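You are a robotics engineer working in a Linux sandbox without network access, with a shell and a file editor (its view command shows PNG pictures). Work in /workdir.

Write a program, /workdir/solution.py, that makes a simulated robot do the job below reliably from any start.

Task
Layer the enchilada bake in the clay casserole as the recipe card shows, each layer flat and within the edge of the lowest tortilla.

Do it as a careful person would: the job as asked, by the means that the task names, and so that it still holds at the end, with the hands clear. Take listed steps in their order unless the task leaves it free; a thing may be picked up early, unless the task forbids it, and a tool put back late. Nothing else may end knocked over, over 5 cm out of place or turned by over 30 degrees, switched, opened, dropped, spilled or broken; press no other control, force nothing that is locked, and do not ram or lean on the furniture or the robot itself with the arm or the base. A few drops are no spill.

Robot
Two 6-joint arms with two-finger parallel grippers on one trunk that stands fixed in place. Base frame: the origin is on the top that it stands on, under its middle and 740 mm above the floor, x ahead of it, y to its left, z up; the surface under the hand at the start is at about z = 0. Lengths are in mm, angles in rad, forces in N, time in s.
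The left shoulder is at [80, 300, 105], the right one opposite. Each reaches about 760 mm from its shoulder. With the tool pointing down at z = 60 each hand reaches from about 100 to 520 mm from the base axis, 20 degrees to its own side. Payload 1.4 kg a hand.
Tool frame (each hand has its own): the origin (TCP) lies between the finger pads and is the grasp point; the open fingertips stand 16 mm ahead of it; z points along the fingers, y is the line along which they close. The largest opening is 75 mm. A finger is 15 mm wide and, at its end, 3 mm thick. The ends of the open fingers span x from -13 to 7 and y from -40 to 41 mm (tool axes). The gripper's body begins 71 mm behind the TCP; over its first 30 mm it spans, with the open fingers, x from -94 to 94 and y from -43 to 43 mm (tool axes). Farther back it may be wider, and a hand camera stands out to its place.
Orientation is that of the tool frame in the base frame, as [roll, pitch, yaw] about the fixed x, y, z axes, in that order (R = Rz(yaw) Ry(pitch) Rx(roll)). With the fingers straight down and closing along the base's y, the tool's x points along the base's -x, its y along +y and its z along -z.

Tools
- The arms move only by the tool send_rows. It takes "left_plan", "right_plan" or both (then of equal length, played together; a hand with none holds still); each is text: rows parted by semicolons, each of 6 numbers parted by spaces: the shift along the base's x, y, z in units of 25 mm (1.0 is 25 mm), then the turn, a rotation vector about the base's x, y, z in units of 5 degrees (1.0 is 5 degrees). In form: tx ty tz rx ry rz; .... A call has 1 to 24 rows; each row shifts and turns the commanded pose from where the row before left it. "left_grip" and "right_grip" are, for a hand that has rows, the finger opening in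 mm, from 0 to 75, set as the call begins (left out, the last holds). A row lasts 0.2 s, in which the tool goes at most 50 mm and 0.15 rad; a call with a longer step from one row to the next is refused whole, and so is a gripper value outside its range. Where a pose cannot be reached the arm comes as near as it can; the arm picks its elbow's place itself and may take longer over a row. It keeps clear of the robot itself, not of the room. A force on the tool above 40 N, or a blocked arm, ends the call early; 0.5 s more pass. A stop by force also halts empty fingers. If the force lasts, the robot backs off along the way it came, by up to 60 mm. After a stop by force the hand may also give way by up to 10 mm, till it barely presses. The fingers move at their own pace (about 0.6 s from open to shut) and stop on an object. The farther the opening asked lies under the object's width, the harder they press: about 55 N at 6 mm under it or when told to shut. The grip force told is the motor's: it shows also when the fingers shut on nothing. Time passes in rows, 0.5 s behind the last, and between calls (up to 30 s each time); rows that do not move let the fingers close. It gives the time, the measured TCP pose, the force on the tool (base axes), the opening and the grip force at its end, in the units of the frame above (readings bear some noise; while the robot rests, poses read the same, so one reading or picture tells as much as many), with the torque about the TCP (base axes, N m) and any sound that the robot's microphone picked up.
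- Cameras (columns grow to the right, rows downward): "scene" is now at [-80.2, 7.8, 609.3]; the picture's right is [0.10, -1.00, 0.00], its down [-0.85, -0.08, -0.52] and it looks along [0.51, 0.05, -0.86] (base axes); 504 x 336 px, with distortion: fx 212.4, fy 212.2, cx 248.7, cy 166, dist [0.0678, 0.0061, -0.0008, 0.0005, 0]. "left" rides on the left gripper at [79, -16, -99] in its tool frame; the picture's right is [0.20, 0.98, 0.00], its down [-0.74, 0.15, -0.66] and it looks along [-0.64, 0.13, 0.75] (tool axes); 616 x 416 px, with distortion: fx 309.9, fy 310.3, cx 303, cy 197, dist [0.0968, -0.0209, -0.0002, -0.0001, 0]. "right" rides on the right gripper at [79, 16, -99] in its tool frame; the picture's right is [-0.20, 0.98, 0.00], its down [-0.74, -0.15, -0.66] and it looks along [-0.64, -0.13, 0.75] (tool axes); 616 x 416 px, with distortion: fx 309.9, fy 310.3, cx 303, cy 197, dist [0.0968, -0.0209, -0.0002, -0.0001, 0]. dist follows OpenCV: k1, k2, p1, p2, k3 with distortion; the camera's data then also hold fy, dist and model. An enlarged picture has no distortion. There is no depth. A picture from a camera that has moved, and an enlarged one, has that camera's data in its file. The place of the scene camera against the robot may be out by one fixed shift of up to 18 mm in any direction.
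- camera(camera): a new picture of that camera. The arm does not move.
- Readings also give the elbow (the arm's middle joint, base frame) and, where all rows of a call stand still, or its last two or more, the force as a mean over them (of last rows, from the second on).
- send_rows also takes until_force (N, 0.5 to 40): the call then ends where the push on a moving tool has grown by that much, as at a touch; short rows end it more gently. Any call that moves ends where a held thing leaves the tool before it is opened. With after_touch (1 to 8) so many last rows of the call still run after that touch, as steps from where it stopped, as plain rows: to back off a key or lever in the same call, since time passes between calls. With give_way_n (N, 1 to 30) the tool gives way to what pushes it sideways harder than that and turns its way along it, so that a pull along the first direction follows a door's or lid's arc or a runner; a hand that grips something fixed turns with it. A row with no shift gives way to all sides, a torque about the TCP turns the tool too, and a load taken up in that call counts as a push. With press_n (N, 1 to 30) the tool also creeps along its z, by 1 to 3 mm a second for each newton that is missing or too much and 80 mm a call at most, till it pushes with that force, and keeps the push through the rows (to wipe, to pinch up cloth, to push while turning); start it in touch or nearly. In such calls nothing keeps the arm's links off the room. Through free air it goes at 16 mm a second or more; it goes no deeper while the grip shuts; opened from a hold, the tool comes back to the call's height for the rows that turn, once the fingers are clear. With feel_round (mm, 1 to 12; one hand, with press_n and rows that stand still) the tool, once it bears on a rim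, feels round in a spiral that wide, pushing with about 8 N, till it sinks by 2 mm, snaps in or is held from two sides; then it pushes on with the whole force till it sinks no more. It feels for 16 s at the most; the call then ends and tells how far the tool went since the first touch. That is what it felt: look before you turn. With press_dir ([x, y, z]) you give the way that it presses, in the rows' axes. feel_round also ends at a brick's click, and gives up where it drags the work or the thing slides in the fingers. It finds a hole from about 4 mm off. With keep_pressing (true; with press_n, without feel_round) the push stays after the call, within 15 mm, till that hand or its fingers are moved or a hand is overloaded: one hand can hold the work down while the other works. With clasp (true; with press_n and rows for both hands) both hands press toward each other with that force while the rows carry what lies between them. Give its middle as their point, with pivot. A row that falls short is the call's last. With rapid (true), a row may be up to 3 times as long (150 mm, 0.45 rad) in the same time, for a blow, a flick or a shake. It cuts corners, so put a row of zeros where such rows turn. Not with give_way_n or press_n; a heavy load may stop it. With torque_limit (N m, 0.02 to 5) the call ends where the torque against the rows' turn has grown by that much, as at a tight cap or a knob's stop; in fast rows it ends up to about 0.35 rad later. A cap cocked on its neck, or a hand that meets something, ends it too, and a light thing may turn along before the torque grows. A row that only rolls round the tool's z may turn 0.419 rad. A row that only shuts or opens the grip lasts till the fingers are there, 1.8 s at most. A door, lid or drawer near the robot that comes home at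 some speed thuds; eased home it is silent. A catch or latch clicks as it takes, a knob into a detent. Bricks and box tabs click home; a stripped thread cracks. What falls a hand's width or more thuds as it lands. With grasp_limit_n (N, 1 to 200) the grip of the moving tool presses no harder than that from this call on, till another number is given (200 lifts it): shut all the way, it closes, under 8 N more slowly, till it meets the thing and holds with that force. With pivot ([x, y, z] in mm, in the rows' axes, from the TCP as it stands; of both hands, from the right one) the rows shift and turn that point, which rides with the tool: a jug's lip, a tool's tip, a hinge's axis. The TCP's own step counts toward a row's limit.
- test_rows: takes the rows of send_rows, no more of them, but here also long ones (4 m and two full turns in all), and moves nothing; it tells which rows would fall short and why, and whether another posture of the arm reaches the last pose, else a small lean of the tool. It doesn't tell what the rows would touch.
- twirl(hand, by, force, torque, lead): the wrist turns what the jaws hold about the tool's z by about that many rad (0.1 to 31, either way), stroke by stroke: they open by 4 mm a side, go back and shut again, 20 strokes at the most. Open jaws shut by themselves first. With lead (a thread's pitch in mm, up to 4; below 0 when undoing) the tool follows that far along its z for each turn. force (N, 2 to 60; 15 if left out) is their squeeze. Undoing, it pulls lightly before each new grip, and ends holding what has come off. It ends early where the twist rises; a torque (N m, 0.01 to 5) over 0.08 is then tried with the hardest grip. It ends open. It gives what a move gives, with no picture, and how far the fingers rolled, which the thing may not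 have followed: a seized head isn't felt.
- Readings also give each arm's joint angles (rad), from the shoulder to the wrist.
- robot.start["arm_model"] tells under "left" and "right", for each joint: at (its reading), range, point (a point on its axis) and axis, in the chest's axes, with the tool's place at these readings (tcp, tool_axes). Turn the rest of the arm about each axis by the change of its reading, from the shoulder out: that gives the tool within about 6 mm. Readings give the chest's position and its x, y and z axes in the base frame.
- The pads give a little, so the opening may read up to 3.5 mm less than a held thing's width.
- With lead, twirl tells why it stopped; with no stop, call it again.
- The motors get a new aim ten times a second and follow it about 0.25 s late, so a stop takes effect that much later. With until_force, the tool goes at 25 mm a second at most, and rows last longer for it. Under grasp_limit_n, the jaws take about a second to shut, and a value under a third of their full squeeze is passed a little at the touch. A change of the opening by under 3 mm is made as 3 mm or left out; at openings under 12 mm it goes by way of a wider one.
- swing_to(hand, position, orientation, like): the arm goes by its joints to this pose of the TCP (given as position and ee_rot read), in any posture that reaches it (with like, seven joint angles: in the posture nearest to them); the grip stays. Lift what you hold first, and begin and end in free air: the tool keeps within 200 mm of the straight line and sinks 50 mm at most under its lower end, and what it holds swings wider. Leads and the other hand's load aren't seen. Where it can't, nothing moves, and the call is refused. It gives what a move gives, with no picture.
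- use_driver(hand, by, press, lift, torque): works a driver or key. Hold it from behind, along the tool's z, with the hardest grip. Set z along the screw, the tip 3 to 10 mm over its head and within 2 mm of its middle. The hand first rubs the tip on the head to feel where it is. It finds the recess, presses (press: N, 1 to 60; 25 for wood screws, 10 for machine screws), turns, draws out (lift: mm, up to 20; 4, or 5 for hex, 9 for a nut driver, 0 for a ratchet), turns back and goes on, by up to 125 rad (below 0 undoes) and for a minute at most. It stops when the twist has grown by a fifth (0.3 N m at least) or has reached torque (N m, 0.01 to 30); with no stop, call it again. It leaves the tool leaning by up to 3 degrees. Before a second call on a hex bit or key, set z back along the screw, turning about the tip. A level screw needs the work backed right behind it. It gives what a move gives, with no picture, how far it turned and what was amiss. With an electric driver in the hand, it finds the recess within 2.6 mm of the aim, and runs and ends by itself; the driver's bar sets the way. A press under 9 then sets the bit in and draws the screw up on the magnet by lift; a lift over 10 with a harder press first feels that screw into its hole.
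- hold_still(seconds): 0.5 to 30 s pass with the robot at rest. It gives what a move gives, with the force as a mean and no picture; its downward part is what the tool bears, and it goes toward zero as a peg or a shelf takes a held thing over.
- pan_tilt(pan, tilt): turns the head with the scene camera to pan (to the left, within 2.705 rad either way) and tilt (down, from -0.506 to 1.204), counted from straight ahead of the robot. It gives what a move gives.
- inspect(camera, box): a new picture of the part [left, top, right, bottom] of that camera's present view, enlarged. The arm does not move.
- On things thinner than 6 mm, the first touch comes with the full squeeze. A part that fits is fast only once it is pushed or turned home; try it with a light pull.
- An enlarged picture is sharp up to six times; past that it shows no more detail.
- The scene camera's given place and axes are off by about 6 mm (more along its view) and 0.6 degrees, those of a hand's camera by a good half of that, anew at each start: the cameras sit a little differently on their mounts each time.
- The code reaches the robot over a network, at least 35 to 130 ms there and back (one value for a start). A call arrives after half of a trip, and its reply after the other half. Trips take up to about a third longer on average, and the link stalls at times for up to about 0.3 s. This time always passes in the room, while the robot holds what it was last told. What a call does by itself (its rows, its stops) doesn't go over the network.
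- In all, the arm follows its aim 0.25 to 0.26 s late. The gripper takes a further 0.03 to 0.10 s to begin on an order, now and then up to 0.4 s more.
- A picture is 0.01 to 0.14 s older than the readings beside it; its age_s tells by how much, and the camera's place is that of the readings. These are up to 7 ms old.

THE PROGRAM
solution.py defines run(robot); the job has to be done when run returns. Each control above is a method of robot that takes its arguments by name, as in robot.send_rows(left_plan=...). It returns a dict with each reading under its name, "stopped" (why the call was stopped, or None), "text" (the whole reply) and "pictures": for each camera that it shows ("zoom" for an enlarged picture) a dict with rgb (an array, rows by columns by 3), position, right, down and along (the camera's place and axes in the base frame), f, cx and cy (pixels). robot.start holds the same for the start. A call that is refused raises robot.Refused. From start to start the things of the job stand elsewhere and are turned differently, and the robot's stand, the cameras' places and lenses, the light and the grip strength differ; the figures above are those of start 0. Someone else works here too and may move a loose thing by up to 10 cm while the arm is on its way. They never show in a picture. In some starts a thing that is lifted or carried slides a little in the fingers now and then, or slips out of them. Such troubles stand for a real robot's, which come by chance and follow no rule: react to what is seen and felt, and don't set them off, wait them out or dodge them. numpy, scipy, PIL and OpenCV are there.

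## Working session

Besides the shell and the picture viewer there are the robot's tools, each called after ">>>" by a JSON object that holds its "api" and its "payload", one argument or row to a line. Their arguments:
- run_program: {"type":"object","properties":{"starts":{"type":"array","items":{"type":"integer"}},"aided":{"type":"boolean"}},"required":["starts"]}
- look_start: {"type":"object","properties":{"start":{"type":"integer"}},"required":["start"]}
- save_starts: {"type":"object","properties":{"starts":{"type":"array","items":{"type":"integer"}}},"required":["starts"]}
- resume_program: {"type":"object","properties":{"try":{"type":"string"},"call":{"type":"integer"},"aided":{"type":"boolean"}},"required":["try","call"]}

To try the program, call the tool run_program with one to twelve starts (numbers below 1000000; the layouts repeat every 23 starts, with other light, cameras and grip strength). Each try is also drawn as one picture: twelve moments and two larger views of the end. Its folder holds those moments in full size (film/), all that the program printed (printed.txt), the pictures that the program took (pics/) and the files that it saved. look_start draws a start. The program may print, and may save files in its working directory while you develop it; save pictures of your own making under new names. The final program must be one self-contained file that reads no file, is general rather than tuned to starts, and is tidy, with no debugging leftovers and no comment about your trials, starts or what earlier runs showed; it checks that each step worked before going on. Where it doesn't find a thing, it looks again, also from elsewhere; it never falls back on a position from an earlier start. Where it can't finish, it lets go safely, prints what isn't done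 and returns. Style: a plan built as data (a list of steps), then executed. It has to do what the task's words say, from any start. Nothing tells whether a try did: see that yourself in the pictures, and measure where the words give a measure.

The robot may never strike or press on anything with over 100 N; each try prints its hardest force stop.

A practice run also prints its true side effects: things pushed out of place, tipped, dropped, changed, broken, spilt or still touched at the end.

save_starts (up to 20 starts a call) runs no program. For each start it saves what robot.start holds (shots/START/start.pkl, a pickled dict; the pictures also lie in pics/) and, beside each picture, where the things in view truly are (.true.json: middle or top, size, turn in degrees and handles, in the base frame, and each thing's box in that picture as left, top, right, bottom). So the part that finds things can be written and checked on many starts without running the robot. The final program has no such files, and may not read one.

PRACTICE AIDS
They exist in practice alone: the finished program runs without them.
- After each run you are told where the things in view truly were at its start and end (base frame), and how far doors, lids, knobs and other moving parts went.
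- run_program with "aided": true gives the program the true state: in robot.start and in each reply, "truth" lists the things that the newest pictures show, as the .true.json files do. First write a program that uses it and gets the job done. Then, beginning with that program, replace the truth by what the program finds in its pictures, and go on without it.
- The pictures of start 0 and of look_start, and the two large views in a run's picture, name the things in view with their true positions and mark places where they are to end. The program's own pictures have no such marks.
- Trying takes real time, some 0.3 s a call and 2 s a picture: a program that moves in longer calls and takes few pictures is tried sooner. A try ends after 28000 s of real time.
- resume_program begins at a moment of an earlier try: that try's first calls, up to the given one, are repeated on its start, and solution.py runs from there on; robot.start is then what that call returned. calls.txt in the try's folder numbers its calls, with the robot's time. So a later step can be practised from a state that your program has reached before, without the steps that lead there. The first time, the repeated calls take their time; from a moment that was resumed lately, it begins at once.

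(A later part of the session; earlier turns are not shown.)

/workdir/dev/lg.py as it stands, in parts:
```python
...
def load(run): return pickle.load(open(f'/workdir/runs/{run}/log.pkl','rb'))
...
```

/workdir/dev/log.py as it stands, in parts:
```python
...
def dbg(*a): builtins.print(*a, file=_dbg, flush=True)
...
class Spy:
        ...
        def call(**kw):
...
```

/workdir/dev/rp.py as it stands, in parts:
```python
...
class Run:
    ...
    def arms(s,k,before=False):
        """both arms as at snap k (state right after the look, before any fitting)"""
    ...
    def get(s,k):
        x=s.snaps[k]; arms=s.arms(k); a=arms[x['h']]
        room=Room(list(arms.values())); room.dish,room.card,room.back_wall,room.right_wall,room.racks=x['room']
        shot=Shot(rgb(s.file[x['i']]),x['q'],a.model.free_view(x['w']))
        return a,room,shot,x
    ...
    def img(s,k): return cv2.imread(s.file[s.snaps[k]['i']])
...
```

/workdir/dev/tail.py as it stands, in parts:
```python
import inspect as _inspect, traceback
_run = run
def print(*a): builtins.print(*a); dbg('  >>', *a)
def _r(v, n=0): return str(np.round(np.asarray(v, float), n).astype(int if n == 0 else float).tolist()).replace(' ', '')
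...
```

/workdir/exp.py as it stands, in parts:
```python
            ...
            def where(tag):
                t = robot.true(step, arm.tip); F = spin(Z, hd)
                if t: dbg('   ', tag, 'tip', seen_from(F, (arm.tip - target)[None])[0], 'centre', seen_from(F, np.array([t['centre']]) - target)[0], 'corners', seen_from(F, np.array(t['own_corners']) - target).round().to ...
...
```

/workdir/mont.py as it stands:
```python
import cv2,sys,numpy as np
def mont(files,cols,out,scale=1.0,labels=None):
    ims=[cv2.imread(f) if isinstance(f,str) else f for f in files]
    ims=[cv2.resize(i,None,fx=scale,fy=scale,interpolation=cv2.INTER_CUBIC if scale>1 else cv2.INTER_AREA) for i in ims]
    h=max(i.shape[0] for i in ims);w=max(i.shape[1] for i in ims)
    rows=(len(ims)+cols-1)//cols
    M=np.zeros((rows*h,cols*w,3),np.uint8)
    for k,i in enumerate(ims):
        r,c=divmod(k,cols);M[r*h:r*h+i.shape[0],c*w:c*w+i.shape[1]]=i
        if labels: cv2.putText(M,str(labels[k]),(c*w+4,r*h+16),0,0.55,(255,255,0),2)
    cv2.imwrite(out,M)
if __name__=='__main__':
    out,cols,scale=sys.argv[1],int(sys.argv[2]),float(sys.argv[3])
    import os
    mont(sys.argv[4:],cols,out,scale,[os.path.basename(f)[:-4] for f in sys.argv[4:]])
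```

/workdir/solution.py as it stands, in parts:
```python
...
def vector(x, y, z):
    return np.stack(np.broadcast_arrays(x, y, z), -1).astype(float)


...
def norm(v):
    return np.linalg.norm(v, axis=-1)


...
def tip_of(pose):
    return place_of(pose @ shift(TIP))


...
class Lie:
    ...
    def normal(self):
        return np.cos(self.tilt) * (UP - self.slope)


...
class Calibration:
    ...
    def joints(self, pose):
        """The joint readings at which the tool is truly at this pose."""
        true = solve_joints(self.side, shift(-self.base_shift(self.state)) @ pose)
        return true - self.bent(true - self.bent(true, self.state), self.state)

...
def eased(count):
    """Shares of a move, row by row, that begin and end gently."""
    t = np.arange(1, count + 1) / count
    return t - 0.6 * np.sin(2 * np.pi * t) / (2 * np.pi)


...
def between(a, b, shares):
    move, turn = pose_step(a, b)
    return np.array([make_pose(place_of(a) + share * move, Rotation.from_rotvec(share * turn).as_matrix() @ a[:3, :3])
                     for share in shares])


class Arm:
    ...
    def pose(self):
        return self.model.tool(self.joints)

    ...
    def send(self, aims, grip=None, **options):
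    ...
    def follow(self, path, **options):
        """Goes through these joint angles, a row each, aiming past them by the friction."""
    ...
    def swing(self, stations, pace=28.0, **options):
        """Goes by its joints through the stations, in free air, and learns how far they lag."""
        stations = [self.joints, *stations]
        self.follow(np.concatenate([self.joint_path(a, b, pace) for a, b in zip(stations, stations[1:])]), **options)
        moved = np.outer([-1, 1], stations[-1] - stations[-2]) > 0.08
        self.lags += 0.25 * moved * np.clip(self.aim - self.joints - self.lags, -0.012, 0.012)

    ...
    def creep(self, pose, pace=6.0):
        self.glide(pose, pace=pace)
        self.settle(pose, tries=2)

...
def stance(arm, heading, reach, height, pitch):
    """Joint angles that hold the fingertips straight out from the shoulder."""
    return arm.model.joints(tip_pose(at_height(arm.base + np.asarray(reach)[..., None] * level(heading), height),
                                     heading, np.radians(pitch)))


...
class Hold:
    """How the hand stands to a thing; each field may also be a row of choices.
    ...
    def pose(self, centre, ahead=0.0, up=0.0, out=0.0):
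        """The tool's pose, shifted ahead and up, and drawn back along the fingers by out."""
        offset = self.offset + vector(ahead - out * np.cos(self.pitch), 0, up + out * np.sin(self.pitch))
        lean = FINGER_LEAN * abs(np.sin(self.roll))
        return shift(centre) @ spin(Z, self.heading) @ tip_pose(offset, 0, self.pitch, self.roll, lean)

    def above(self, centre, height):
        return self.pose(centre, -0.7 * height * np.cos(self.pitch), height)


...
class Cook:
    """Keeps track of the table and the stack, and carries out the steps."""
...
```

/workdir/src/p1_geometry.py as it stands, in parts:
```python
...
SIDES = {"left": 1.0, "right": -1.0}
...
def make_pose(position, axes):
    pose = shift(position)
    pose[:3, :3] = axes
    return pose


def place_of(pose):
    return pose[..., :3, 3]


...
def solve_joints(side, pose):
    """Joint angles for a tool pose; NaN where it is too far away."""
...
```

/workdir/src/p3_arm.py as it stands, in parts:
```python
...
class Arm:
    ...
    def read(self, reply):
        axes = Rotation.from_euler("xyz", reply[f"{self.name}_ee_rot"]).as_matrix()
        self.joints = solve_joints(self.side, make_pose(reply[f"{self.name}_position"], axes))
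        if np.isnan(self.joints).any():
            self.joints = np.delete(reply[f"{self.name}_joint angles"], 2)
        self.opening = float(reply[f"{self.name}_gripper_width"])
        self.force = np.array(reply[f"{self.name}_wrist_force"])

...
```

View /tmp/m.png

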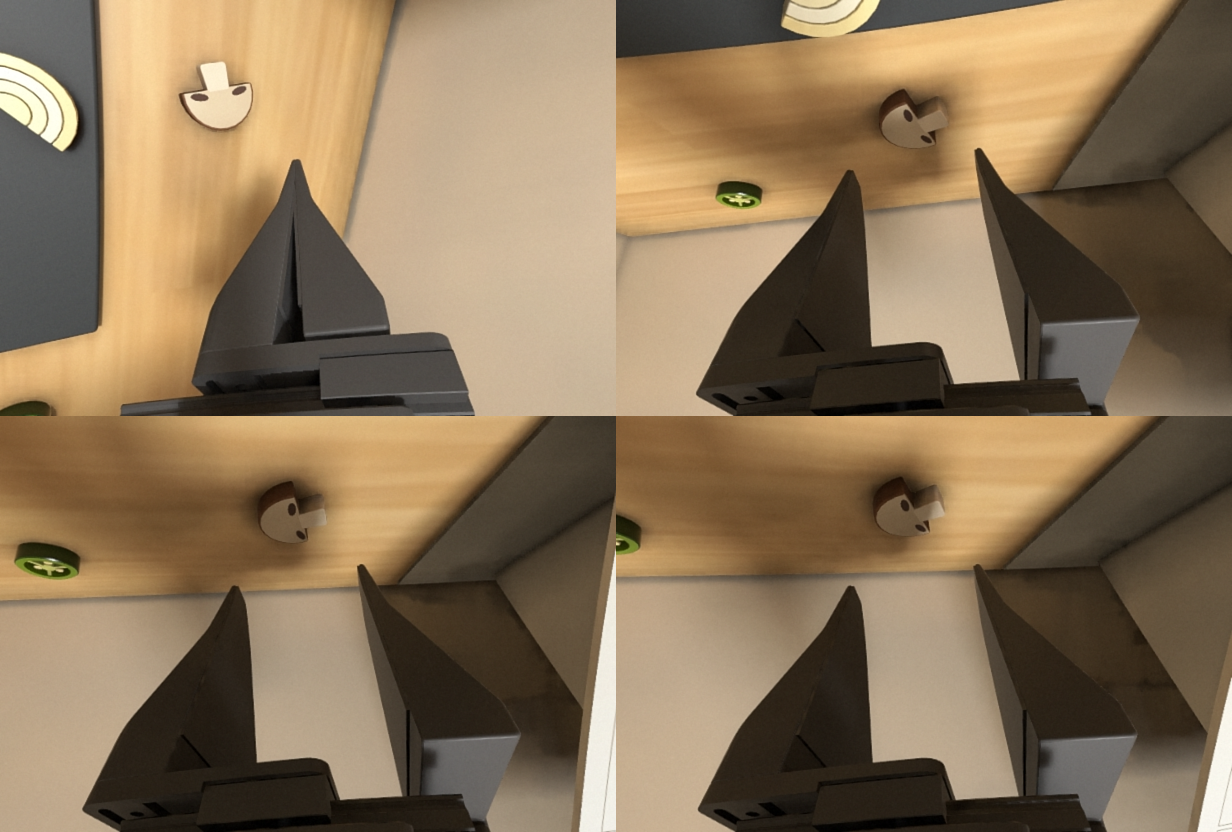

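```bash
cd /workdir; cat dev/drift.py | head -40; cat > dev/aims.py <<'E'
"""Rebuilds aims and joints per call."""
exec(open('dev/rp.py').read())
def jointlog(name):
    st,calls=pickle.load(open(f'runs/{name}/log.pkl','rb'))
    out={n:[] for n in SIDES}
    def rd(rep,n): return make_pose(rep[f'{n}_position'],Rotation.from_euler('xyz',rep[f'{n}_ee_rot']).as_matrix())
    cmd={n:rd(st,n) for n in SIDES}
    for i,(nm,kw,tag,rep) in enumerate(calls):
        if nm!='send_rows': continue
        for n in SIDES:
            if f'{n}_plan' not in kw: continue
            rows=np.array([r.split() for r in kw[f'{n}_plan'].split(';')],float); A=[]
            for r in rows:
                cmd[n]=make_pose(place_of(cmd[n])+25*r[:3],Rotation.from_rotvec(np.radians(5*r[3:])).as_matrix()@cmd[n][:3,:3]); A.append(cmd[n])
            A=solve_joints(SIDES[n],np.array(A)); q=solve_joints(SIDES[n],rd(rep,n))
            out[n].append(dict(i=i,t=rep['time'],aims=A,aim=A[-1],q=q,kw=kw,tag=tag,w=rep[f'{n}_gripper_width'],F=rep[f'{n}_wrist_force'],still=not abs(rows).any()))
            if rep['stopped']: cmd[n]=rd(rep,n)
    return out
E
cat > /tmp/a.py <<'E'
exec(open('dev/aims.py').read())
L=jointlog('017_start17')['right']
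for a,b in zip(L,L[1:]):
    if 128<b['i']<166: print(b['i'],'%.1f'%(b['t']-a['t']),len(b['aims']),'daim',((b['aim']-a['aim'])*1000).round().astype(int),'dq',((b['q']-a['q'])*1000).round().astype(int),'lag',((b['aim']-b['q'])*1000).round().astype(int),b['kw'].get('right_grip',''))
E
python /tmp/a.py
```

```text
import pickle, sys, numpy as np
def series(run):
    st, calls = pickle.load(open(f'runs/{run}/log.pkl','rb'))
    d = np.array([t for t in st['truth'] if 'cass' in t['name']][0]['centre'], float) if any('cass' in t['name'] for t in st['truth']) else None
    out=[]; now=0
    for i,(n,kw,tag,r) in enumerate(calls):
        T=r.get('truth'); now=r.get('time', now)
        if not T or not r.get('pictures'): continue
        for t in T:
            if 'cass' in t['name']: d=np.array(t['centre'],float)
        if d is None: continue
        L=[(t['name'].replace('sauced ','')[:2], (np.array(t['centre'])-[d[0],d[1],0]).round().astype(int).tolist(), t) for t in T if np.hypot(*(np.array(t['centre'])-d)[:2])<100 and 'cass' not in t['name']]
        if L: out.append((i+1, now, tag, sorted(L,key=lambda a:a[1][2])))
    return out
if __name__=='__main__':
    for i,t,tag,L in series(sys.argv[1]):
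        print(i, round(t), tag[:12].replace('layer ','L'), ' '.join(n+str(c).replace(' ','') for n,c,_ in L))
129 4.6 10 daim [ 141  233  -53 -596 -316  893] dq [ 133  239  -67 -565 -313  878] lag [  5   6   7 -22 -10  10] 0.0
130 0.8 1 daim [0 0 0 0 0 0] dq [ 0 -1  1 -1  1  0] lag [  4   7   5 -21 -11  10] 
132 6.0 16 daim [  268   -53    12    51   529 -1045] dq [  270   -23     3    37   518 -1022] lag [  2 -23  15  -7   1 -13] 54.0
133 0.8 1 daim [0 0 0 0 0 0] dq [ 0  0  1 -1  0  0] lag [  2 -23  14  -6   1 -13] 
135 1.3 3 daim [-12  65  33 -99 -16  -4] dq [ -5  30  31 -92  -5 -10] lag [ -5  12  16 -13 -10  -6] 
136 1.0 2 daim [0 3 6 0 0 0] dq [-1  4 14 -7 -4 -2] lag [-4 11  8 -6 -6 -5] 
137 1.0 2 daim [  0   0 -23  20   0   0] dq [ -1  12 -36  27  -1   0] lag [ -4  -1  21 -14  -6  -4] 
138 1.2 3 daim [  4  27  26 -59  15  17] dq [  1  16  25 -57   3   2] lag [ -1  10  22 -16   7  11] 
139 0.9 2 daim [ 0  0 11  0  0  0] dq [ 1  2 18 -5  3  3] lag [ -2   7  15 -10   4   7] 
140 1.0 2 daim [  0   0 -28   0   0   0] dq [ -1   2 -16   0   0   0] lag [ -1   5   3 -10   4   7] 
141 4.2 2 daim [0 0 0 0 0 0] dq [  0   0 -12   2   2   2] lag [ -1   6  15 -12   1   5] 0.0
142 1.2 2 daim [0 0 0 0 0 0] dq [1 0 0 0 2 1] lag [ -1   5  15 -12  -1   5] 14.0
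143 1.8 6 daim [   0   39 -288  250    0    0] dq [   1   37 -278  235   -1    0] lag [-2  7  5  3  0  5] 
144 3.9 16 daim [  106  -202   167   153   273 -1299] dq [   98  -168   159   154   265 -1285] lag [  6 -27  13   2   9 -10] 0.0
145 0.8 1 daim [0 0 0 0 0 0] dq [0 0 0 1 0 0] lag [  6 -26  13   1   9 -10] 
147 3.9 8 daim [ -55  -94  252 -461 -292 -646] dq [ -43  -98  251 -452 -278 -647] lag [ -6 -22  14  -8  -6  -8] 0.0
148 0.8 1 daim [0 0 0 0 0 0] dq [ 0  0 -1  2  1  0] lag [ -7 -22  14 -10  -7  -8] 
150 3.0 5 daim [-148 -370  597 -383   32    4] dq [-151 -376  605 -388   17   -6] lag [ -3 -16   6  -5   8   2] 0.0
151 0.8 1 daim [0 0 0 0 0 0] dq [ 1 -3  4 -1  3  0] lag [ -3 -12   2  -4   5   2] 
153 3.1 5 daim [ 203  339 -349  195    9   47] dq [ 195  315 -341  184   12   43] lag [ 5 12 -6  7  2  6] 0.0
154 0.7 1 daim [0 0 0 0 0 0] dq [ 2 -1  3 -2  0  0] lag [ 3 13 -8  9  2  6] 
156 7.5 20 daim [-127  191 -363  275 -126 1724] dq [-117  192 -366  280 -115 1720] lag [-7 12 -5  4 -9 10] 53.0
157 0.8 1 daim [0 0 0 0 0 0] dq [-1  5 -7  3 -1 -2] lag [-6  7  2  1 -8 12] 
159 1.5 4 daim [  1  56  36 -90  17   2] dq [ -2  53  18 -72   3   5] lag [ -4   9  20 -17   6  10] 
160 1.0 2 daim [ 0  0 10 -7  0  0] dq [  0   0  16 -11   0   1] lag [ -4   9  13 -13   7   8] 
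161 1.0 2 daim [  0   0 -26  22   0   0] dq [  0   2 -18  13   3   0] lag [-4  7  5 -4  4  9] 
162 1.3 4 daim [  9  35  15 -50 -12  -2] dq [  4  33   4 -34  -4   1] lag [  1  10  17 -20  -4   5] 
163 1.0 2 daim [ -8   0   7 -10   0   0] dq [ -4   4  16 -27   2   2] lag [-3  6  8 -3 -6  3] 
164 1.0 2 daim [  0 -24 -23  25   0   0] dq [  0  -4 -18  28  -1  -1] lag [ -3 -15   3  -6  -5   4] 
165 4.2 2 daim [0 0 0 0 0 0] dq [ 0 -2 -1  0 -2  0] lag [ -2 -12   4  -6  -3   4] 0.0
```

```bash
cd /workdir; cat > dev/exp_settle.py <<'E'

def _run(robot):
    cook = Cook(robot); arm = cook.arms[1]; m = arm.model; rng = np.random.default_rng(1)
    def still(n=1): arm.send([arm.aim] * n)
    def learn(q0):
        lag, d = arm.aim - arm.joints, arm.joints - q0
        edge = np.where(d > 0, arm.lags[1], arm.lags[0])
        arm.lags += np.where(abs(d) > 0.0025, 0.7 * (lag - edge), lag - np.clip(lag, *arm.lags))
    def creepB(pose, pace, track, ramp, wait):
        q0 = arm.joints
        n = int(norm(place_of(pose) - place_of(arm.pose)) // pace) + 1
        arm.follow(m.joints(between(arm.pose, pose, np.r_[eased(n), np.ones(wait)])))
        errs = [arm.tip - tip_of(pose)]
        goal = m.joints(pose)
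        for _ in range(3):
            if track: learn(q0)
            if norm(arm.tip - tip_of(pose)) < 1.5: break
            mean, friction = arm.friction(); short = goal - arm.joints; way = np.sign(short); q0 = arm.joints
            push = np.clip((arm.aim - arm.joints - mean) * way, 0.9 * friction, 2.2 * friction)
            aim = np.where(abs(short) * arm.LEVER > 0.45 * 1.5, goal + mean + way * push, arm.aim)
            arm.send(arm.aim + np.r_[eased(ramp), np.ones(wait)][:, None] * (aim - arm.aim))
            errs.append(arm.tip - tip_of(pose))
        return errs
    spots = [((620, -250), 10, 60), ((500, -380), -80, 48), ((430, -220), 40, 72), ((660, -300), 0, 50)]
    for rep in range(2):
        for (x, y), hd, p in spots:
            for variant in 'ABCD':
                hold = Hold(vector(0, 0, 0), np.radians(hd + rng.uniform(-15, 15)), np.radians(p), 0.0, 40.0)
                c = vector(x + rng.uniform(-10, 10), y + rng.uniform(-10, 10), 50)
                arm.swing([stance(arm, rng.uniform(-.1, .3), rng.uniform(300, 400), 130, 72)], 40)
                arm.swing([m.joints(hold.above(c, 45))], 34); still()
                c = c + np.r_[rng.normal(0, 2, 2), 0]; t0 = robot.time; keep = arm.lags.copy()
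                if variant == 'A':
                    arm.creep(hold.above(c, 16), pace=10); arm.creep(hold.pose(c)); errs = [arm.tip - tip_of(hold.pose(c))]
                else:
                    o = dict(B=(False, 3, 2), C=(True, 3, 2), D=(True, 1, 3))[variant]
                    creepB(hold.above(c, 16), 8, *o); errs = creepB(hold.pose(c), 4, *o)
                t1 = robot.time; still(5); arm.lags = keep
                dbg('T', variant, x, round(t1 - t0, 1), _r(arm.tip - tip_of(hold.pose(c)), 1), *[_r(e, 1) for e in errs])
E
cat src/p*.py dev/log.py > solution.py; sed -e 's/^_run = run$//' dev/tail.py >> solution.py; cat dev/exp_settle.py >> solution.py; python -c "import ast;ast.parse(open('solution.py').read())"
```

```text
(no output)
```

>>> {"api": "run_program", "payload": {
  "starts": [17,9,21],
  "aided": true
}}

```text
start 17: the program ran to its end; ended at 529 s after 310 calls; force stops 0; side effects: none; picture: runs/018_start17/film.png
truly, at the start (base frame, mm): sauced tortilla middle [262.0, 373.0, 19.0], its own corners [[316.0, 331.0, 18.0], [305.0, 427.0, 19.0], [208.0, 416.0, 19.0], [220.0, 319.0, 19.0]], 100% lying open; sauced tortilla middle [243.0, 538.0, 19.0], its own corners [[311.0, 529.0, 19.0], [252.0, 606.0, 19.0], [174.0, 547.0, 19.0], [234.0, 469.0, 19.0]], 100% lying open; sauced tortilla middle [400.0, 473.0, 19.0], its own corners [[464.0, 501.0, 19.0], [372.0, 535.0, 19.0], [337.0, 446.0, 19.0], [428.0, 409.0, 19.0]], 100% lying open; cheese slice middle [241.0, -110.0, 19.0], its own corners [[281.0, -148.0, 19.0], [280.0, -69.0, 19.0], [200.0, -71.0, 19.0], [202.0, -151.0, 19.0]], 100% lying open; cheese slice middle [244.0, -242.0, 19.0], its own corners [[297.0, -260.0, 19.0], [263.0, -190.0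, 19.0], [191.0, -223.0, 19.0], [225.0, -295.0, 19.0]], 100% lying open; cheese slice middle [248.0, -374.0, 19.0], its own corners [[304.0, -369.0, 19.0], [243.0, -319.0, 19.0], [192.0, -378.0, 19.0], [252.0, -430.0, 19.0]], 100% lying open; mushroom slice middle [413.0, -97.0, 13.0], turned -73.0 degrees; mushroom slice middle [480.0, 51.0, 5.0], turned -179.0 degrees; mushroom slice middle [616.0, -194.0, 5.0], turned -161.0 degrees; onion slice middle [445.0, -316.0, 13.0], turned -109.0 degrees; onion slice middle [536.0, -207.0, 13.0], turned -42.0 degrees; onion slice middle [399.0, -297.0, 13.0], turned 80.0 degrees; jalapeno ring middle [497.0, -90.0, 10.0], turned -64.0 degrees; jalapeno ring middle [678.0, -330.0, 5.0], turned 63.0 degrees; jalapeno ring middle [523.0, -393.0, 5.0], turned 110.0 degrees; clay casserole middle [261.0, 132.0, 22.0], turned -98.0 degrees
truly, at the end (base frame, mm): sauced tortilla middle [262.0, 373.0, 19.0], its own corners [[316.0, 331.0, 18.0], [305.0, 427.0, 19.0], [208.0, 416.0, 19.0], [220.0, 319.0, 19.0]], 100% lying open; sauced tortilla middle [243.0, 538.0, 19.0], its own corners [[311.0, 529.0, 19.0], [252.0, 606.0, 19.0], [174.0, 547.0, 19.0], [234.0, 469.0, 19.0]], 100% lying open; sauced tortilla middle [400.0, 473.0, 19.0], its own corners [[464.0, 501.0, 19.0], [372.0, 535.0, 19.0], [337.0, 446.0, 19.0], [428.0, 409.0, 19.0]], 100% lying open; cheese slice middle [241.0, -110.0, 19.0], its own corners [[281.0, -148.0, 19.0], [280.0, -69.0, 19.0], [200.0, -71.0, 19.0], [202.0, -151.0, 19.0]], 100% lying open; cheese slice middle [244.0, -242.0, 19.0], its own corners [[297.0, -260.0, 19.0], [263.0, -190.0, 19.0], [191.0, -223.0, 19.0], [225.0, -295.0, 19.0]], 100% lying open; cheese slice middle [248.0, -374.0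, 19.0], its own corners [[304.0, -369.0, 19.0], [243.0, -319.0, 19.0], [192.0, -378.0, 19.0], [252.0, -430.0, 19.0]], 100% lying open; mushroom slice middle [413.0, -97.0, 13.0], turned -73.0 degrees; mushroom slice middle [480.0, 51.0, 5.0], turned -179.0 degrees; mushroom slice middle [616.0, -194.0, 5.0], turned -161.0 degrees; onion slice middle [445.0, -316.0, 13.0], turned -109.0 degrees; onion slice middle [536.0, -207.0, 13.0], turned -42.0 degrees; jalapeno ring middle [497.0, -90.0, 10.0], turned -64.0 degrees; jalapeno ring middle [678.0, -330.0, 5.0], turned 63.0 degrees; jalapeno ring middle [523.0, -393.0, 5.0], turned 110.0 degrees; clay casserole middle [261.0, 132.0, 22.0], turned -98.0 degrees; filling board middle [471.0, -219.0, 4.0], turned -90.0 degrees

start 9: the program ran to its end; ended at 535 s after 308 calls; force stops 0; side effects: none; picture: runs/018_start9/film.png
truly, at the start (base frame, mm): sauced tortilla middle [276.0, 382.0, 19.0], its own corners [[326.0, 334.0, 18.0], [324.0, 431.0, 19.0], [226.0, 430.0, 19.0], [228.0, 332.0, 19.0]], 100% lying open; sauced tortilla middle [273.0, 548.0, 19.0], its own corners [[339.0, 533.0, 19.0], [288.0, 614.0, 19.0], [205.0, 563.0, 19.0], [257.0, 480.0, 19.0]], 100% lying open; sauced tortilla middle [422.0, 468.0, 19.0], its own corners [[489.0, 490.0, 19.0], [401.0, 533.0, 19.0], [358.0, 447.0, 19.0], [444.0, 401.0, 19.0]], 100% lying open; cheese slice middle [293.0, -78.0, 19.0], its own corners [[333.0, -117.0, 19.0], [331.0, -38.0, 19.0], [252.0, -39.0, 19.0], [254.0, -119.0, 19.0]], 100% lying open; cheese slice middle [295.0, -210.0, 19.0], its own corners [[348.0, -229.0, 19.0], [314.0, -158.0, 19.0], [242.0, -191.0, 19.0], [276.0, -264.0, 19.0]], 100% lying open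; cheese slice middle [298.0, -342.0, 19.0], its own corners [[354.0, -338.0, 19.0], [294.0, -287.0, 19.0], [243.0, -346.0, 19.0], [302.0, -399.0, 19.0]], 100% lying open; mushroom slice middle [694.0, -117.0, 5.0], turned 120.0 degrees; mushroom slice middle [491.0, -308.0, 13.0], turned 123.0 degrees; mushroom slice middle [526.0, -138.0, 13.0], turned 141.0 degrees; onion slice middle [481.0, -400.0, 5.0], turned -124.0 degrees; onion slice middle [468.0, 43.0, 5.0], turned 27.0 degrees; onion slice middle [629.0, -289.0, 5.0], turned 53.0 degrees; jalapeno ring middle [422.0, -425.0, 5.0], turned -76.0 degrees; jalapeno ring middle [446.0, -42.0, 5.0], turned 36.0 degrees; jalapeno ring middle [530.0, -208.0, 13.0], turned 36.0 degrees; clay casserole middle [310.0, 129.0, 22.0], turned -92.0 degrees
truly, at the end (base frame, mm): sauced tortilla middle [276.0, 382.0, 19.0], its own corners [[326.0, 334.0, 18.0], [324.0, 431.0, 19.0], [226.0, 430.0, 19.0], [228.0, 332.0, 19.0]], 100% lying open; sauced tortilla middle [273.0, 548.0, 19.0], its own corners [[339.0, 533.0, 19.0], [288.0, 614.0, 19.0], [205.0, 563.0, 19.0], [257.0, 480.0, 19.0]], 100% lying open; sauced tortilla middle [422.0, 468.0, 19.0], its own corners [[489.0, 490.0, 19.0], [401.0, 533.0, 19.0], [358.0, 447.0, 19.0], [444.0, 401.0, 19.0]], 100% lying open; cheese slice middle [293.0, -78.0, 19.0], its own corners [[333.0, -117.0, 19.0], [331.0, -38.0, 19.0], [252.0, -39.0, 19.0], [254.0, -119.0, 19.0]], 100% lying open; cheese slice middle [295.0, -210.0, 19.0], its own corners [[348.0, -229.0, 19.0], [314.0, -158.0, 19.0], [242.0, -191.0, 19.0], [276.0, -264.0, 19.0]], 100% lying open; cheese slice middle [298.0, -342.0, 19.0], its own corners [[354.0, -338.0, 19.0], [294.0, -287.0, 19.0], [243.0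, -346.0, 19.0], [302.0, -399.0, 19.0]], 100% lying open; mushroom slice middle [694.0, -117.0, 5.0], turned 120.0 degrees; mushroom slice middle [491.0, -308.0, 13.0], turned 123.0 degrees; mushroom slice middle [526.0, -138.0, 13.0], turned 141.0 degrees; onion slice middle [481.0, -400.0, 5.0], turned -124.0 degrees; onion slice middle [468.0, 43.0, 5.0], turned 27.0 degrees; onion slice middle [629.0, -289.0, 5.0], turned 53.0 degrees; jalapeno ring middle [422.0, -425.0, 5.0], turned -76.0 degrees; jalapeno ring middle [446.0, -42.0, 5.0], turned 36.0 degrees; jalapeno ring middle [530.0, -208.0, 13.0], turned 36.0 degrees; clay casserole middle [310.0, 129.0, 22.0], turned -92.0 degrees

start 21: the program ran to its end; ended at 551 s after 326 calls; force stops 0; side effects: none; picture: runs/018_start21/film.png
truly, at the start (base frame, mm): sauced tortilla middle [228.0, 367.0, 19.0], its own corners [[272.0, 314.0, 18.0], [281.0, 411.0, 19.0], [184.0, 421.0, 19.0], [175.0, 323.0, 19.0]], 100% lying open; sauced tortilla middle [244.0, 532.0, 19.0], its own corners [[309.0, 510.0, 19.0], [267.0, 597.0, 19.0], [179.0, 556.0, 19.0], [221.0, 467.0, 19.0]], 100% lying open; sauced tortilla middle [383.0, 436.0, 19.0], its own corners [[452.0, 450.0, 19.0], [370.0, 502.0, 19.0], [317.0, 422.0, 19.0], [397.0, 367.0, 19.0]], 100% lying open; cheese slice middle [252.0, -102.0, 19.0], its own corners [[289.0, -143.0, 19.0], [293.0, -64.0, 19.0], [214.0, -61.0, 19.0], [210.0, -140.0, 19.0]], 100% lying open; cheese slice middle [246.0, -234.0, 19.0], its own corners [[297.0, -256.0, 19.0], [268.0, -183.0, 19.0], [194.0, -211.0, 19.0], [223.0, -286.0, 19.0]], 100% lying open; cheese slice middle [240.0, -366.0, 19.0], its own corners [[297.0, -365.0, 19.0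], [239.0, -311.0, 19.0], [185.0, -366.0, 19.0], [240.0, -423.0, 19.0]], 100% lying open; mushroom slice middle [640.0, -195.0, 5.0], turned 178.0 degrees; mushroom slice middle [512.0, -325.0, 13.0], turned 76.0 degrees; mushroom slice middle [399.0, -347.0, 11.0], turned 21.0 degrees; onion slice middle [474.0, 43.0, 5.0], turned 121.0 degrees; onion slice middle [439.0, -39.0, 5.0], turned -127.0 degrees; jalapeno ring middle [651.0, -321.0, 5.0], turned -174.0 degrees; jalapeno ring middle [617.0, -138.0, 5.0], turned -49.0 degrees; jalapeno ring middle [470.0, -205.0, 13.0], turned 152.0 degrees; clay casserole middle [295.0, 123.0, 22.0], turned -99.0 degrees; filling board middle [471.0, -219.0, 4.0], turned -90.0 degrees
truly, at the end (base frame, mm): sauced tortilla middle [228.0, 367.0, 19.0], its own corners [[272.0, 314.0, 18.0], [281.0, 411.0, 19.0], [184.0, 421.0, 19.0], [175.0, 323.0, 19.0]], 100% lying open; sauced tortilla middle [244.0, 532.0, 19.0], its own corners [[309.0, 510.0, 19.0], [267.0, 597.0, 19.0], [179.0, 556.0, 19.0], [221.0, 467.0, 19.0]], 100% lying open; sauced tortilla middle [383.0, 436.0, 19.0], its own corners [[452.0, 450.0, 19.0], [370.0, 502.0, 19.0], [317.0, 422.0, 19.0], [397.0, 367.0, 19.0]], 100% lying open; cheese slice middle [252.0, -102.0, 19.0], its own corners [[289.0, -143.0, 19.0], [293.0, -64.0, 19.0], [214.0, -61.0, 19.0], [210.0, -140.0, 19.0]], 100% lying open; cheese slice middle [246.0, -234.0, 19.0], its own corners [[297.0, -256.0, 19.0], [268.0, -183.0, 19.0], [194.0, -211.0, 19.0], [223.0, -286.0, 19.0]], 100% lying open; cheese slice middle [240.0, -366.0, 19.0], its own corners [[297.0, -365.0, 19.0], [239.0, -311.0, 19.0], [185.0, -366.0, 19.0], [240.0, -423.0, 19.0]], 100% lying open; mushroom slice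 middle [640.0, -195.0, 5.0], turned 178.0 degrees; mushroom slice middle [512.0, -325.0, 13.0], turned 76.0 degrees; mushroom slice middle [399.0, -347.0, 11.0], turned 21.0 degrees; onion slice middle [474.0, 43.0, 5.0], turned 121.0 degrees; onion slice middle [439.0, -39.0, 5.0], turned -127.0 degrees; jalapeno ring middle [651.0, -321.0, 5.0], turned -174.0 degrees; jalapeno ring middle [617.0, -138.0, 5.0], turned -49.0 degrees; jalapeno ring middle [470.0, -205.0, 13.0], turned 152.0 degrees; clay casserole middle [295.0, 123.0, 22.0], turned -99.0 degrees; square slatted rack middle [310.0, 443.0, 9.0], turned -96.0 degrees
```

```bash
cd /workdir; cat > /tmp/a.py <<'E'
import glob,json,numpy as np
R=[l.split() for f in sorted(glob.glob('runs/018*/dbg.txt')) for l in open(f) if l.startswith('T ')]
for v in 'ABCD':
    r=[x for x in R if x[1]==v]; e=np.array([json.loads(x[4]) for x in r]); g=np.array([json.loads(x[5]) for x in r]); last=np.array([json.loads(x[-1]) for x in r])
    print(v,len(r),'time',np.mean([float(x[3]) for x in r]).round(1),'rms',np.sqrt((e**2).mean(0)).round(1),'max',np.sort(np.linalg.norm(e,axis=1))[-4:].round(1),'first',np.sqrt((g**2).mean(0)).round(1),g.mean(0).round(1),'drift',np.sqrt(((e-last)**2).sum(1).mean()).round(1))
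for x in R:
    if x[1] in 'C': print(*x[1:])
E
python /tmp/a.py
```

```text
A 24 time 5.3 rms [1.1 0.8 1.4] max [2.7 2.9 3.7 3.8] first [1.1 0.7 1.4] [-0.3 -0.2 -0.4] drift 0.4
B 24 time 10.6 rms [1.1 0.9 0.9] max [2.2 3.  3.  3.2] first [1.5 0.8 1.9] [-0.7 -0.  -0.3] drift 0.2
C 24 time 10.7 rms [1.4 1.2 2.5] max [4.6 5.  5.8 8.7] first [1.8 0.9 3.7] [-0.2 -0.3  1. ] drift 0.2
D 24 time 9.8 rms [1.4 1.  1.9] max [4.1 4.6 5.3 5.5] first [1.5 0.8 3.5] [ 0.4 -0.2  2. ] drift 0.2
C 620 13.2 [-2.1,-0.1,-3.0] [-5.3,-0.9,-6.4] [2.5,0.1,-0.3] [2.6,0.1,4.4] [-2.0,-0.1,-3.0]
C 500 13.5 [-0.6,0.8,-0.9] [-0.0,-0.5,2.4] [-1.0,-0.4,-1.9] [0.6,0.6,1.4] [-0.6,0.8,-0.9]
C 430 7.0 [0.9,-0.1,0.5] [-1.2,0.4,-0.8] [-0.7,1.1,-1.4] [0.8,-0.2,0.3]
C 660 8.5 [0.2,-0.5,0.5] [0.2,-0.4,0.6]
C 620 13.3 [1.0,1.6,-4.2] [-0.6,1.1,10.5] [-1.3,0.6,-2.0] [-2.2,-2.8,-3.0] [1.0,1.5,-4.3]
C 500 13.4 [-3.1,-1.1,-0.3] [0.3,-0.2,-2.8] [-2.2,-1.3,4.1] [2.4,1.0,4.7] [-3.1,-1.1,-0.2]
C 430 3.5 [-0.2,0.7,-0.5] [-0.1,0.6,-0.3]
C 660 8.7 [-0.4,-0.4,-5.0] [2.6,0.3,0.7] [-3.5,-0.5,-7.1] [-0.2,-0.6,7.2] [-0.4,-0.3,-5.0]
C 620 13.5 [2.9,3.8,7.3] [-4.2,-0.7,6.5] [4.5,0.5,4.7] [-3.0,-1.7,-7.3] [2.9,3.7,7.1]
C 500 13.5 [1.5,1.2,0.1] [1.7,-1.6,0.0] [-1.3,1.3,-1.6] [0.8,-1.5,2.4] [1.6,1.1,0.1]
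C 430 11.6 [-0.2,0.7,-0.4] [1.2,-0.7,1.7] [-1.1,0.2,-2.2] [-0.3,0.6,-0.5]
C 660 13.4 [1.1,1.0,-1.5] [-0.4,-1.8,-3.3] [1.6,1.7,2.4] [1.2,-1.6,-2.6] [1.1,1.0,-1.7]
C 620 13.0 [0.2,-2.1,-5.4] [-0.6,-1.3,0.7] [-0.6,-1.5,0.5] [3.1,2.1,2.1] [0.2,-2.1,-5.5]
C 500 7.1 [0.0,0.4,0.4] [0.1,0.5,0.4]
C 430 6.9 [-0.8,-0.4,-1.2] [-0.7,-0.4,-1.1]
C 660 13.4 [2.7,1.4,-0.2] [3.6,-2.2,8.0] [-0.2,1.5,-5.5] [-2.5,-1.9,2.2] [2.8,1.3,0.1]
C 620 3.9 [-1.3,0.9,-0.5] [-1.1,0.8,-0.3]
C 500 4.0 [-0.5,-0.6,-0.4] [-0.4,-0.5,-0.3]
C 430 13.6 [0.7,-0.9,1.9] [0.6,0.7,1.3] [0.1,-1.5,-1.2] [2.6,0.2,1.0] [0.6,-0.9,1.8]
C 660 10.5 [1.9,0.7,-0.8] [0.8,-1.3,1.4] [-1.2,1.7,-3.9] [-2.5,-1.6,-3.6] [1.9,0.7,-1.0]
C 620 13.6 [0.1,-1.8,-2.4] [1.2,0.4,1.4] [-0.9,0.1,-3.8] [-0.0,0.0,3.7] [0.1,-1.8,-2.4]
C 500 13.6 [2.1,0.6,1.0] [-1.3,-0.4,-2.6] [-2.1,-0.4,1.1] [1.5,-1.3,1.2] [2.2,0.6,1.0]
C 430 10.3 [-0.3,0.0,-0.0] [0.0,1.1,1.1] [-0.5,-0.1,-0.1]
C 660 13.5 [0.7,-0.1,2.1] [0.0,-0.5,4.4] [-0.3,0.4,-6.1] [0.6,0.6,2.1] [0.7,0.0,2.1]
```

```bash
cd /workdir; cat > dev/sheets.py <<'E'
import re,glob,sys,json,pickle,numpy as np
def rows(pat):
  for f in sorted(glob.glob('runs/%s*/dbg.txt'%pat)):
    L=open(f).read().split('\n'); N=pickle.load(open(f.replace('dbg.txt','notes.pkl'),'rb')); off=np.zeros(2)
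    for i,l in enumerate(L):
        if l.startswith('== layer'): tag=l[3:].split(' t ')[0]; tr=[]
        if 'edge' in l and 'hd' in l: edge=l.split()
        if l.startswith('   held') and 'tip' in l: held=json.loads(l.split()[1])
        if l.startswith('   grip 12'): g=l.split()
        if '>>' in l and l.count(':') and 'tr' in dir(): tr.append(l.split(':')[-1][:30])
        if 'RESULT' in l and 'top' in l:
            items=re.findall(r'(\[[-\d,]+\]) top (\S+) open (\S+)',l); c=max(items,key=lambda a:json.loads(a[0])[2])
            n=[x for x in N if x[0]=='choose_trailing' and x[2]==tag and x[6]==5][-1]; hd=float(n[4]['heading'])
            derr=np.array(json.loads(l.split()[2]),float)
            e=np.array(json.loads(c[0])[:2])-off; R=np.array([[np.cos(hd),np.sin(hd)],[-np.sin(hd),np.cos(hd)]])
            yield dict(run=f.split('/')[1],layer=int(tag[6]),arm=edge[1],roll=int(edge[8]),hd=np.degrees(hd),p=np.degrees(n[4]['pitch']),held=held,e=R@e,derr=R@derr,c=json.loads(c[0]),top=c[1],open=c[2],tr=tr,off=json.loads(l.split()[4]))
            off=np.array(json.loads(l.split()[4]))
if __name__=='__main__':
  for r in sorted(rows(sys.argv[1]),key=lambda r:r['layer']):
    print(r['layer'],r['run'][9:].rjust(2),r['arm'][0],'r%d hd%.0f p%.0f'%(r['roll'],r['hd'],r['p']),'held %.0f,%.0f'%tuple(r['held'][:2]),'ERR %.0f,%.0f'%tuple(r['e']),'dish %.0f,%.0f'%tuple(r['derr']),r['c'],r['top'],r['open'],r['off'] if r['layer']==1 else '',*r['tr'])
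E
python dev/sheets.py 017
```

```text
1  1 l r90 hd-51 p70 held -49,3 ERR 2,5 dish 2,1 [5, 2, 9] 13.0 1.0 [4.7, 0.5]
1 11 l r-90 hd-33 p74 held -53,-4 ERR -0,-4 dish 1,-1 [-2, -3, 8] 13.0 1.0 [-2.2, -3.1]
1 14 l r-90 hd-46 p74 held -52,-2 ERR -4,-2 dish -2,-1 [-4, 2, 8] 13.0 1.0 [-2.7, 1.5]
1 15 l r-90 hd-33 p74 held -52,5 ERR -16,1 dish 0,0 [-13, 10, 14] 29.0 0.55 [0.0, 0.0]
1 17 l r-90 hd-40 p74 held -53,4 ERR 1,-2 dish -1,0 [-1, -2, 9] 13.0 1.0 [-0.1, -1.7]
1  2 l r-90 hd-36 p74 held -51,-5 ERR -2,1 dish 1,-0 [-1, 2, 8] 12.0 1.0 [-0.3, 2.7]
1 21 l r-90 hd-37 p74 held -53,-5 ERR -2,-3 dish 1,-0 [-3, -1, 8] 13.0 1.0 [-2.5, -1.5]
1  3 r r-90 hd26 p74 held -51,-2 ERR 1,-4 dish 6,7 [2, -3, 9] 15.0 1.0 [1.4, -2.5]
1  4 l r-90 hd-37 p74 held -52,-6 ERR -1,-3 dish -1,-1 [-3, -2, 9] 16.0 1.0 [-1.6, -1.3]
1  7 l r-90 hd-37 p74 held -52,-5 ERR 0,-7 dish -0,-1 [-4, -6, 11] 23.0 1.0 [-2.3, -5.2]
1  8 l r90 hd-43 p66 held -47,5 ERR 3,3 dish 4,1 [4, 0, 8] 12.0 1.0 [3.9, -0.2]
1  9 l r-90 hd-34 p74 held -53,2 ERR 1,-4 dish 2,1 [-1, -4, 8] 15.0 1.0 [-0.6, -5.2]
2  1 r r-90 hd55 p66 held -43,-3 ERR -2,-3 dish -6,2 [6, -3, 10] 13.0 1.0 
2 11 l r90 hd-34 p62 held -34,10 ERR 1,-5 dish -0,-1 [-4, -8, 10] 15.0 1.0 
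2 14 r r-90 hd52 p66 held -39,-2 ERR -5,-5 dish -3,1 [-2, -6, 10] 11.0 1.0 
2 15 r r-90 hd58 p66 held -35,-5 ERR 4,-0 dish -4,-0 [2, 3, 16] 24.0 1.0 
2 17 r r90 hd56 p62 held -38,-1 ERR 1,-6 dish 2,-5 [6, -4, 10] 13.0 1.0 
2  2 r r-90 hd77 p62 held -38,16 ERR -7,1 dish -5,3 [-3, -4, 10] 14.0 1.0 
2 21 r r90 hd149 p62 held -39,0 ERR 4,-2 dish 2,6 [-5, 2, 10] 13.0 1.0 
2  3 r r90 hd25 p66 held -41,-15 ERR 2,2 dish 5,9 [2, 0, 10] 13.0 1.0 
2  4 l r90 hd-37 p62 held -38,-8 ERR 4,-2 dish -2,-0 [0, -5, 10] 12.0 1.0 
2  7 r r-90 hd63 p66 held -40,-3 ERR -1,-1 dish -2,-2 [-2, -7, 12] 22.0 1.0 
2  8 r r-90 hd49 p62 held -39,-1 ERR 0,0 dish 1,-1 [4, 0, 10] 13.0 1.0 
2  9 r r-90 hd60 p70 held -39,-12 ERR -1,-5 dish -4,-1 [3, -8, 10] 13.0 1.0 
4  1 l r90 hd-3 p58 held -54,-10 ERR 3,-10 dish 2,-1 [7, -10, 19] 23.0 1.0 
4 11 l r-90 hd-106 p58 held -54,-3 ERR -0,-3 dish 1,-1 [-5, -2, 18] 24.0 1.0 
4 14 l r90 hd-47 p58 held -57,-2 ERR -1,4 dish -3,-2 [0, 5, 18] 24.0 1.0 
4 15 l r-90 hd-33 p58 held -52,1 ERR 3,-3 dish -1,-1 [1, -4, 23] 34.0 0.99 
4 17 l r-90 hd-40 p58 held -52,-1 ERR -1,1 dish -1,0 [0, 0, 19] 24.0 1.0 
4  2 l r-90 hd-35 p58 held -54,6 ERR -3,-3 dish 1,-1 [-5, 2, 19] 24.0 1.0 
4 21 l r-90 hd-37 p58 held -55,2 ERR -1,-1 dish 1,-0 [-4, -2, 19] 24.0 1.0 
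4  3 r r-90 hd-63 p58 held -48,-14 ERR 1,-6 dish -8,6 [-3, -6, 18] 24.0 1.0 
4  4 l r-90 hd-37 p62 held -52,-3 ERR -1,-2 dish -1,0 [-4, -2, 19] 24.0 1.0 
4  7 l r-90 hd-54 p58 held -52,-2 ERR 0,-5 dish 0,-1 [-6, -8, 20] 24.0 1.0 
4  8 l r-90 hd-43 p58 held -53,4 ERR 1,-3 dish 4,1 [2, -3, 18] 24.0 1.0 
4  9 l r-90 hd-35 p58 held -52,-1 ERR -1,4 dish 2,1 [1, -2, 18] 25.0 1.0 
5  1 r r90 hd55 p58 held -38,-1 ERR 2,-4 dish -6,2 [9, 0, 23] 26.0 1.0 
5 11 r r90 hd59 p58 held -42,2 ERR 2,-6 dish 2,-3 [4, -5, 23] 29.0 1.0 
5 14 r r90 hd52 p58 held -43,4 ERR 0,-4 dish -3,0 [1, -1, 23] 26.0 1.0 
5 15 r r-90 hd58 p58 held -46,-1 ERR 6,6 dish -4,1 [-2, 8, 27] 34.0 1.0 
5 17 r r-90 hd65 p58 held -40,-4 ERR -0,2 dish 1,-3 [-2, -1, 24] 28.0 1.0 
5  2 r r90 hd60 p58 held -43,-1 ERR 1,-13 dish -5,2 [11, -3, 23] 27.0 1.0 
5 21 r r90 hd61 p58 held -39,8 ERR 2,-4 dish -6,2 [2, -2, 23] 26.0 1.0 
5  3 r r90 hd57 p62 held -42,7 ERR 0,-5 dish 9,4 [6, -5, 23] 25.0 1.0 
5  4 r r90 hd64 p58 held -33,1 ERR -1,2 dish -2,-1 [-4, -1, 24] 25.0 1.0 
5  7 r r90 hd63 p58 held -38,2 ERR 2,-7 dish -1,-2 [5, -7, 24] 29.0 1.0 
5  8 r r90 hd49 p58 held -37,1 ERR 3,-4 dish 1,-1 [9, -1, 23] 25.0 1.0 
5  9 r r90 hd59 p58 held -35,-2 ERR 3,-2 dish -3,-2 [3, -4, 23] 26.0 1.0 
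7  1 l r-90 hd-43 p58 held -58,3 ERR 6,5 dish 2,1 [12, 0, 32] 37.0 1.0 
7 14 l r-90 hd-47 p58 held -55,2 ERR 2,-13 dish -3,-2 [-11, -9, 31] 39.0 1.0 
7 15 l r90 hd-33 p58 held -55,-1 ERR 2,1 dish -1,-1 [2, 0, 36] 44.0 1.0 
7 17 l r90 hd-40 p58 held -56,1 ERR 3,-3 dish -1,0 [0, -6, 32] 38.0 1.0 
7  3 l r90 hd-69 p50 held -50,-0 ERR 0,-1 dish -2,2 [1, -3, 32] 39.0 1.0 
7  4 l r90 hd-37 p58 held -52,2 ERR 2,-8 dish -2,-0 [-5, -9, 32] 38.0 1.0 
7  8 l r-90 hd-43 p58 held -53,-2 ERR 2,-18 dish 4,1 [-7, -15, 29] 39.0 0.98 
7  9 l r-90 hd-35 p58 held -53,-3 ERR 2,-12 dish 1,1 [-6, -16, 32] 39.0 1.0 
8  1 r r-90 hd55 p58 held -35,-4 ERR 2,7 dish -6,2 [0, 6, 38] 42.0 1.0 
8 14 r r90 hd52 p58 held -44,-1 ERR 3,0 dish -2,1 [-1, 4, 38] 42.0 1.0 
8 15 r r-90 hd58 p58 held -43,-6 ERR 3,7 dish -4,1 [-4, 6, 41] 46.0 1.0 
8 17 r r90 hd65 p58 held -39,4 ERR 0,-10 dish 1,-3 [9, -6, 37] 42.0 1.0 
8  3 r r-90 hd-63 p58 held -44,8 ERR 2,-14 dish -8,6 [-10, -11, 35] 41.0 1.0 
8  4 r r-90 hd64 p58 held -39,-3 ERR -2,3 dish -2,-1 [-5, -2, 38] 40.0 1.0 
8  8 r r90 hd49 p58 held -47,2 ERR 0,1 dish 1,-1 [3, 1, 38] 42.0 1.0 
8  9 r r90 hd59 p58 held -42,5 ERR -1,2 dish -2,-2 [-3, -5, 37] 39.0 1.0 
```

```bash
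cd /workdir; cat > /tmp/a.py <<'E'
exec(open('dev/rp.py').read())
ims=[];lab=[]
for name,layer in (('8',7),('14',7),('9',7),('15',1)):
    r=Run('017_start'+name)
    ks=[k for k,x in enumerate(r.snaps) if ('layer %d'%layer) in x['step'] and ('lay_sheet' in x['fn'] or 'check_sheet' in x['fn'])][:3]
    for k in ks: ims.append(r.img(k)); lab.append(f'{name} L{layer} {k}')
mont(ims,3,'/tmp/m.png',0.85,lab)
E
python /tmp/a.py
```

```text
(no output)
```

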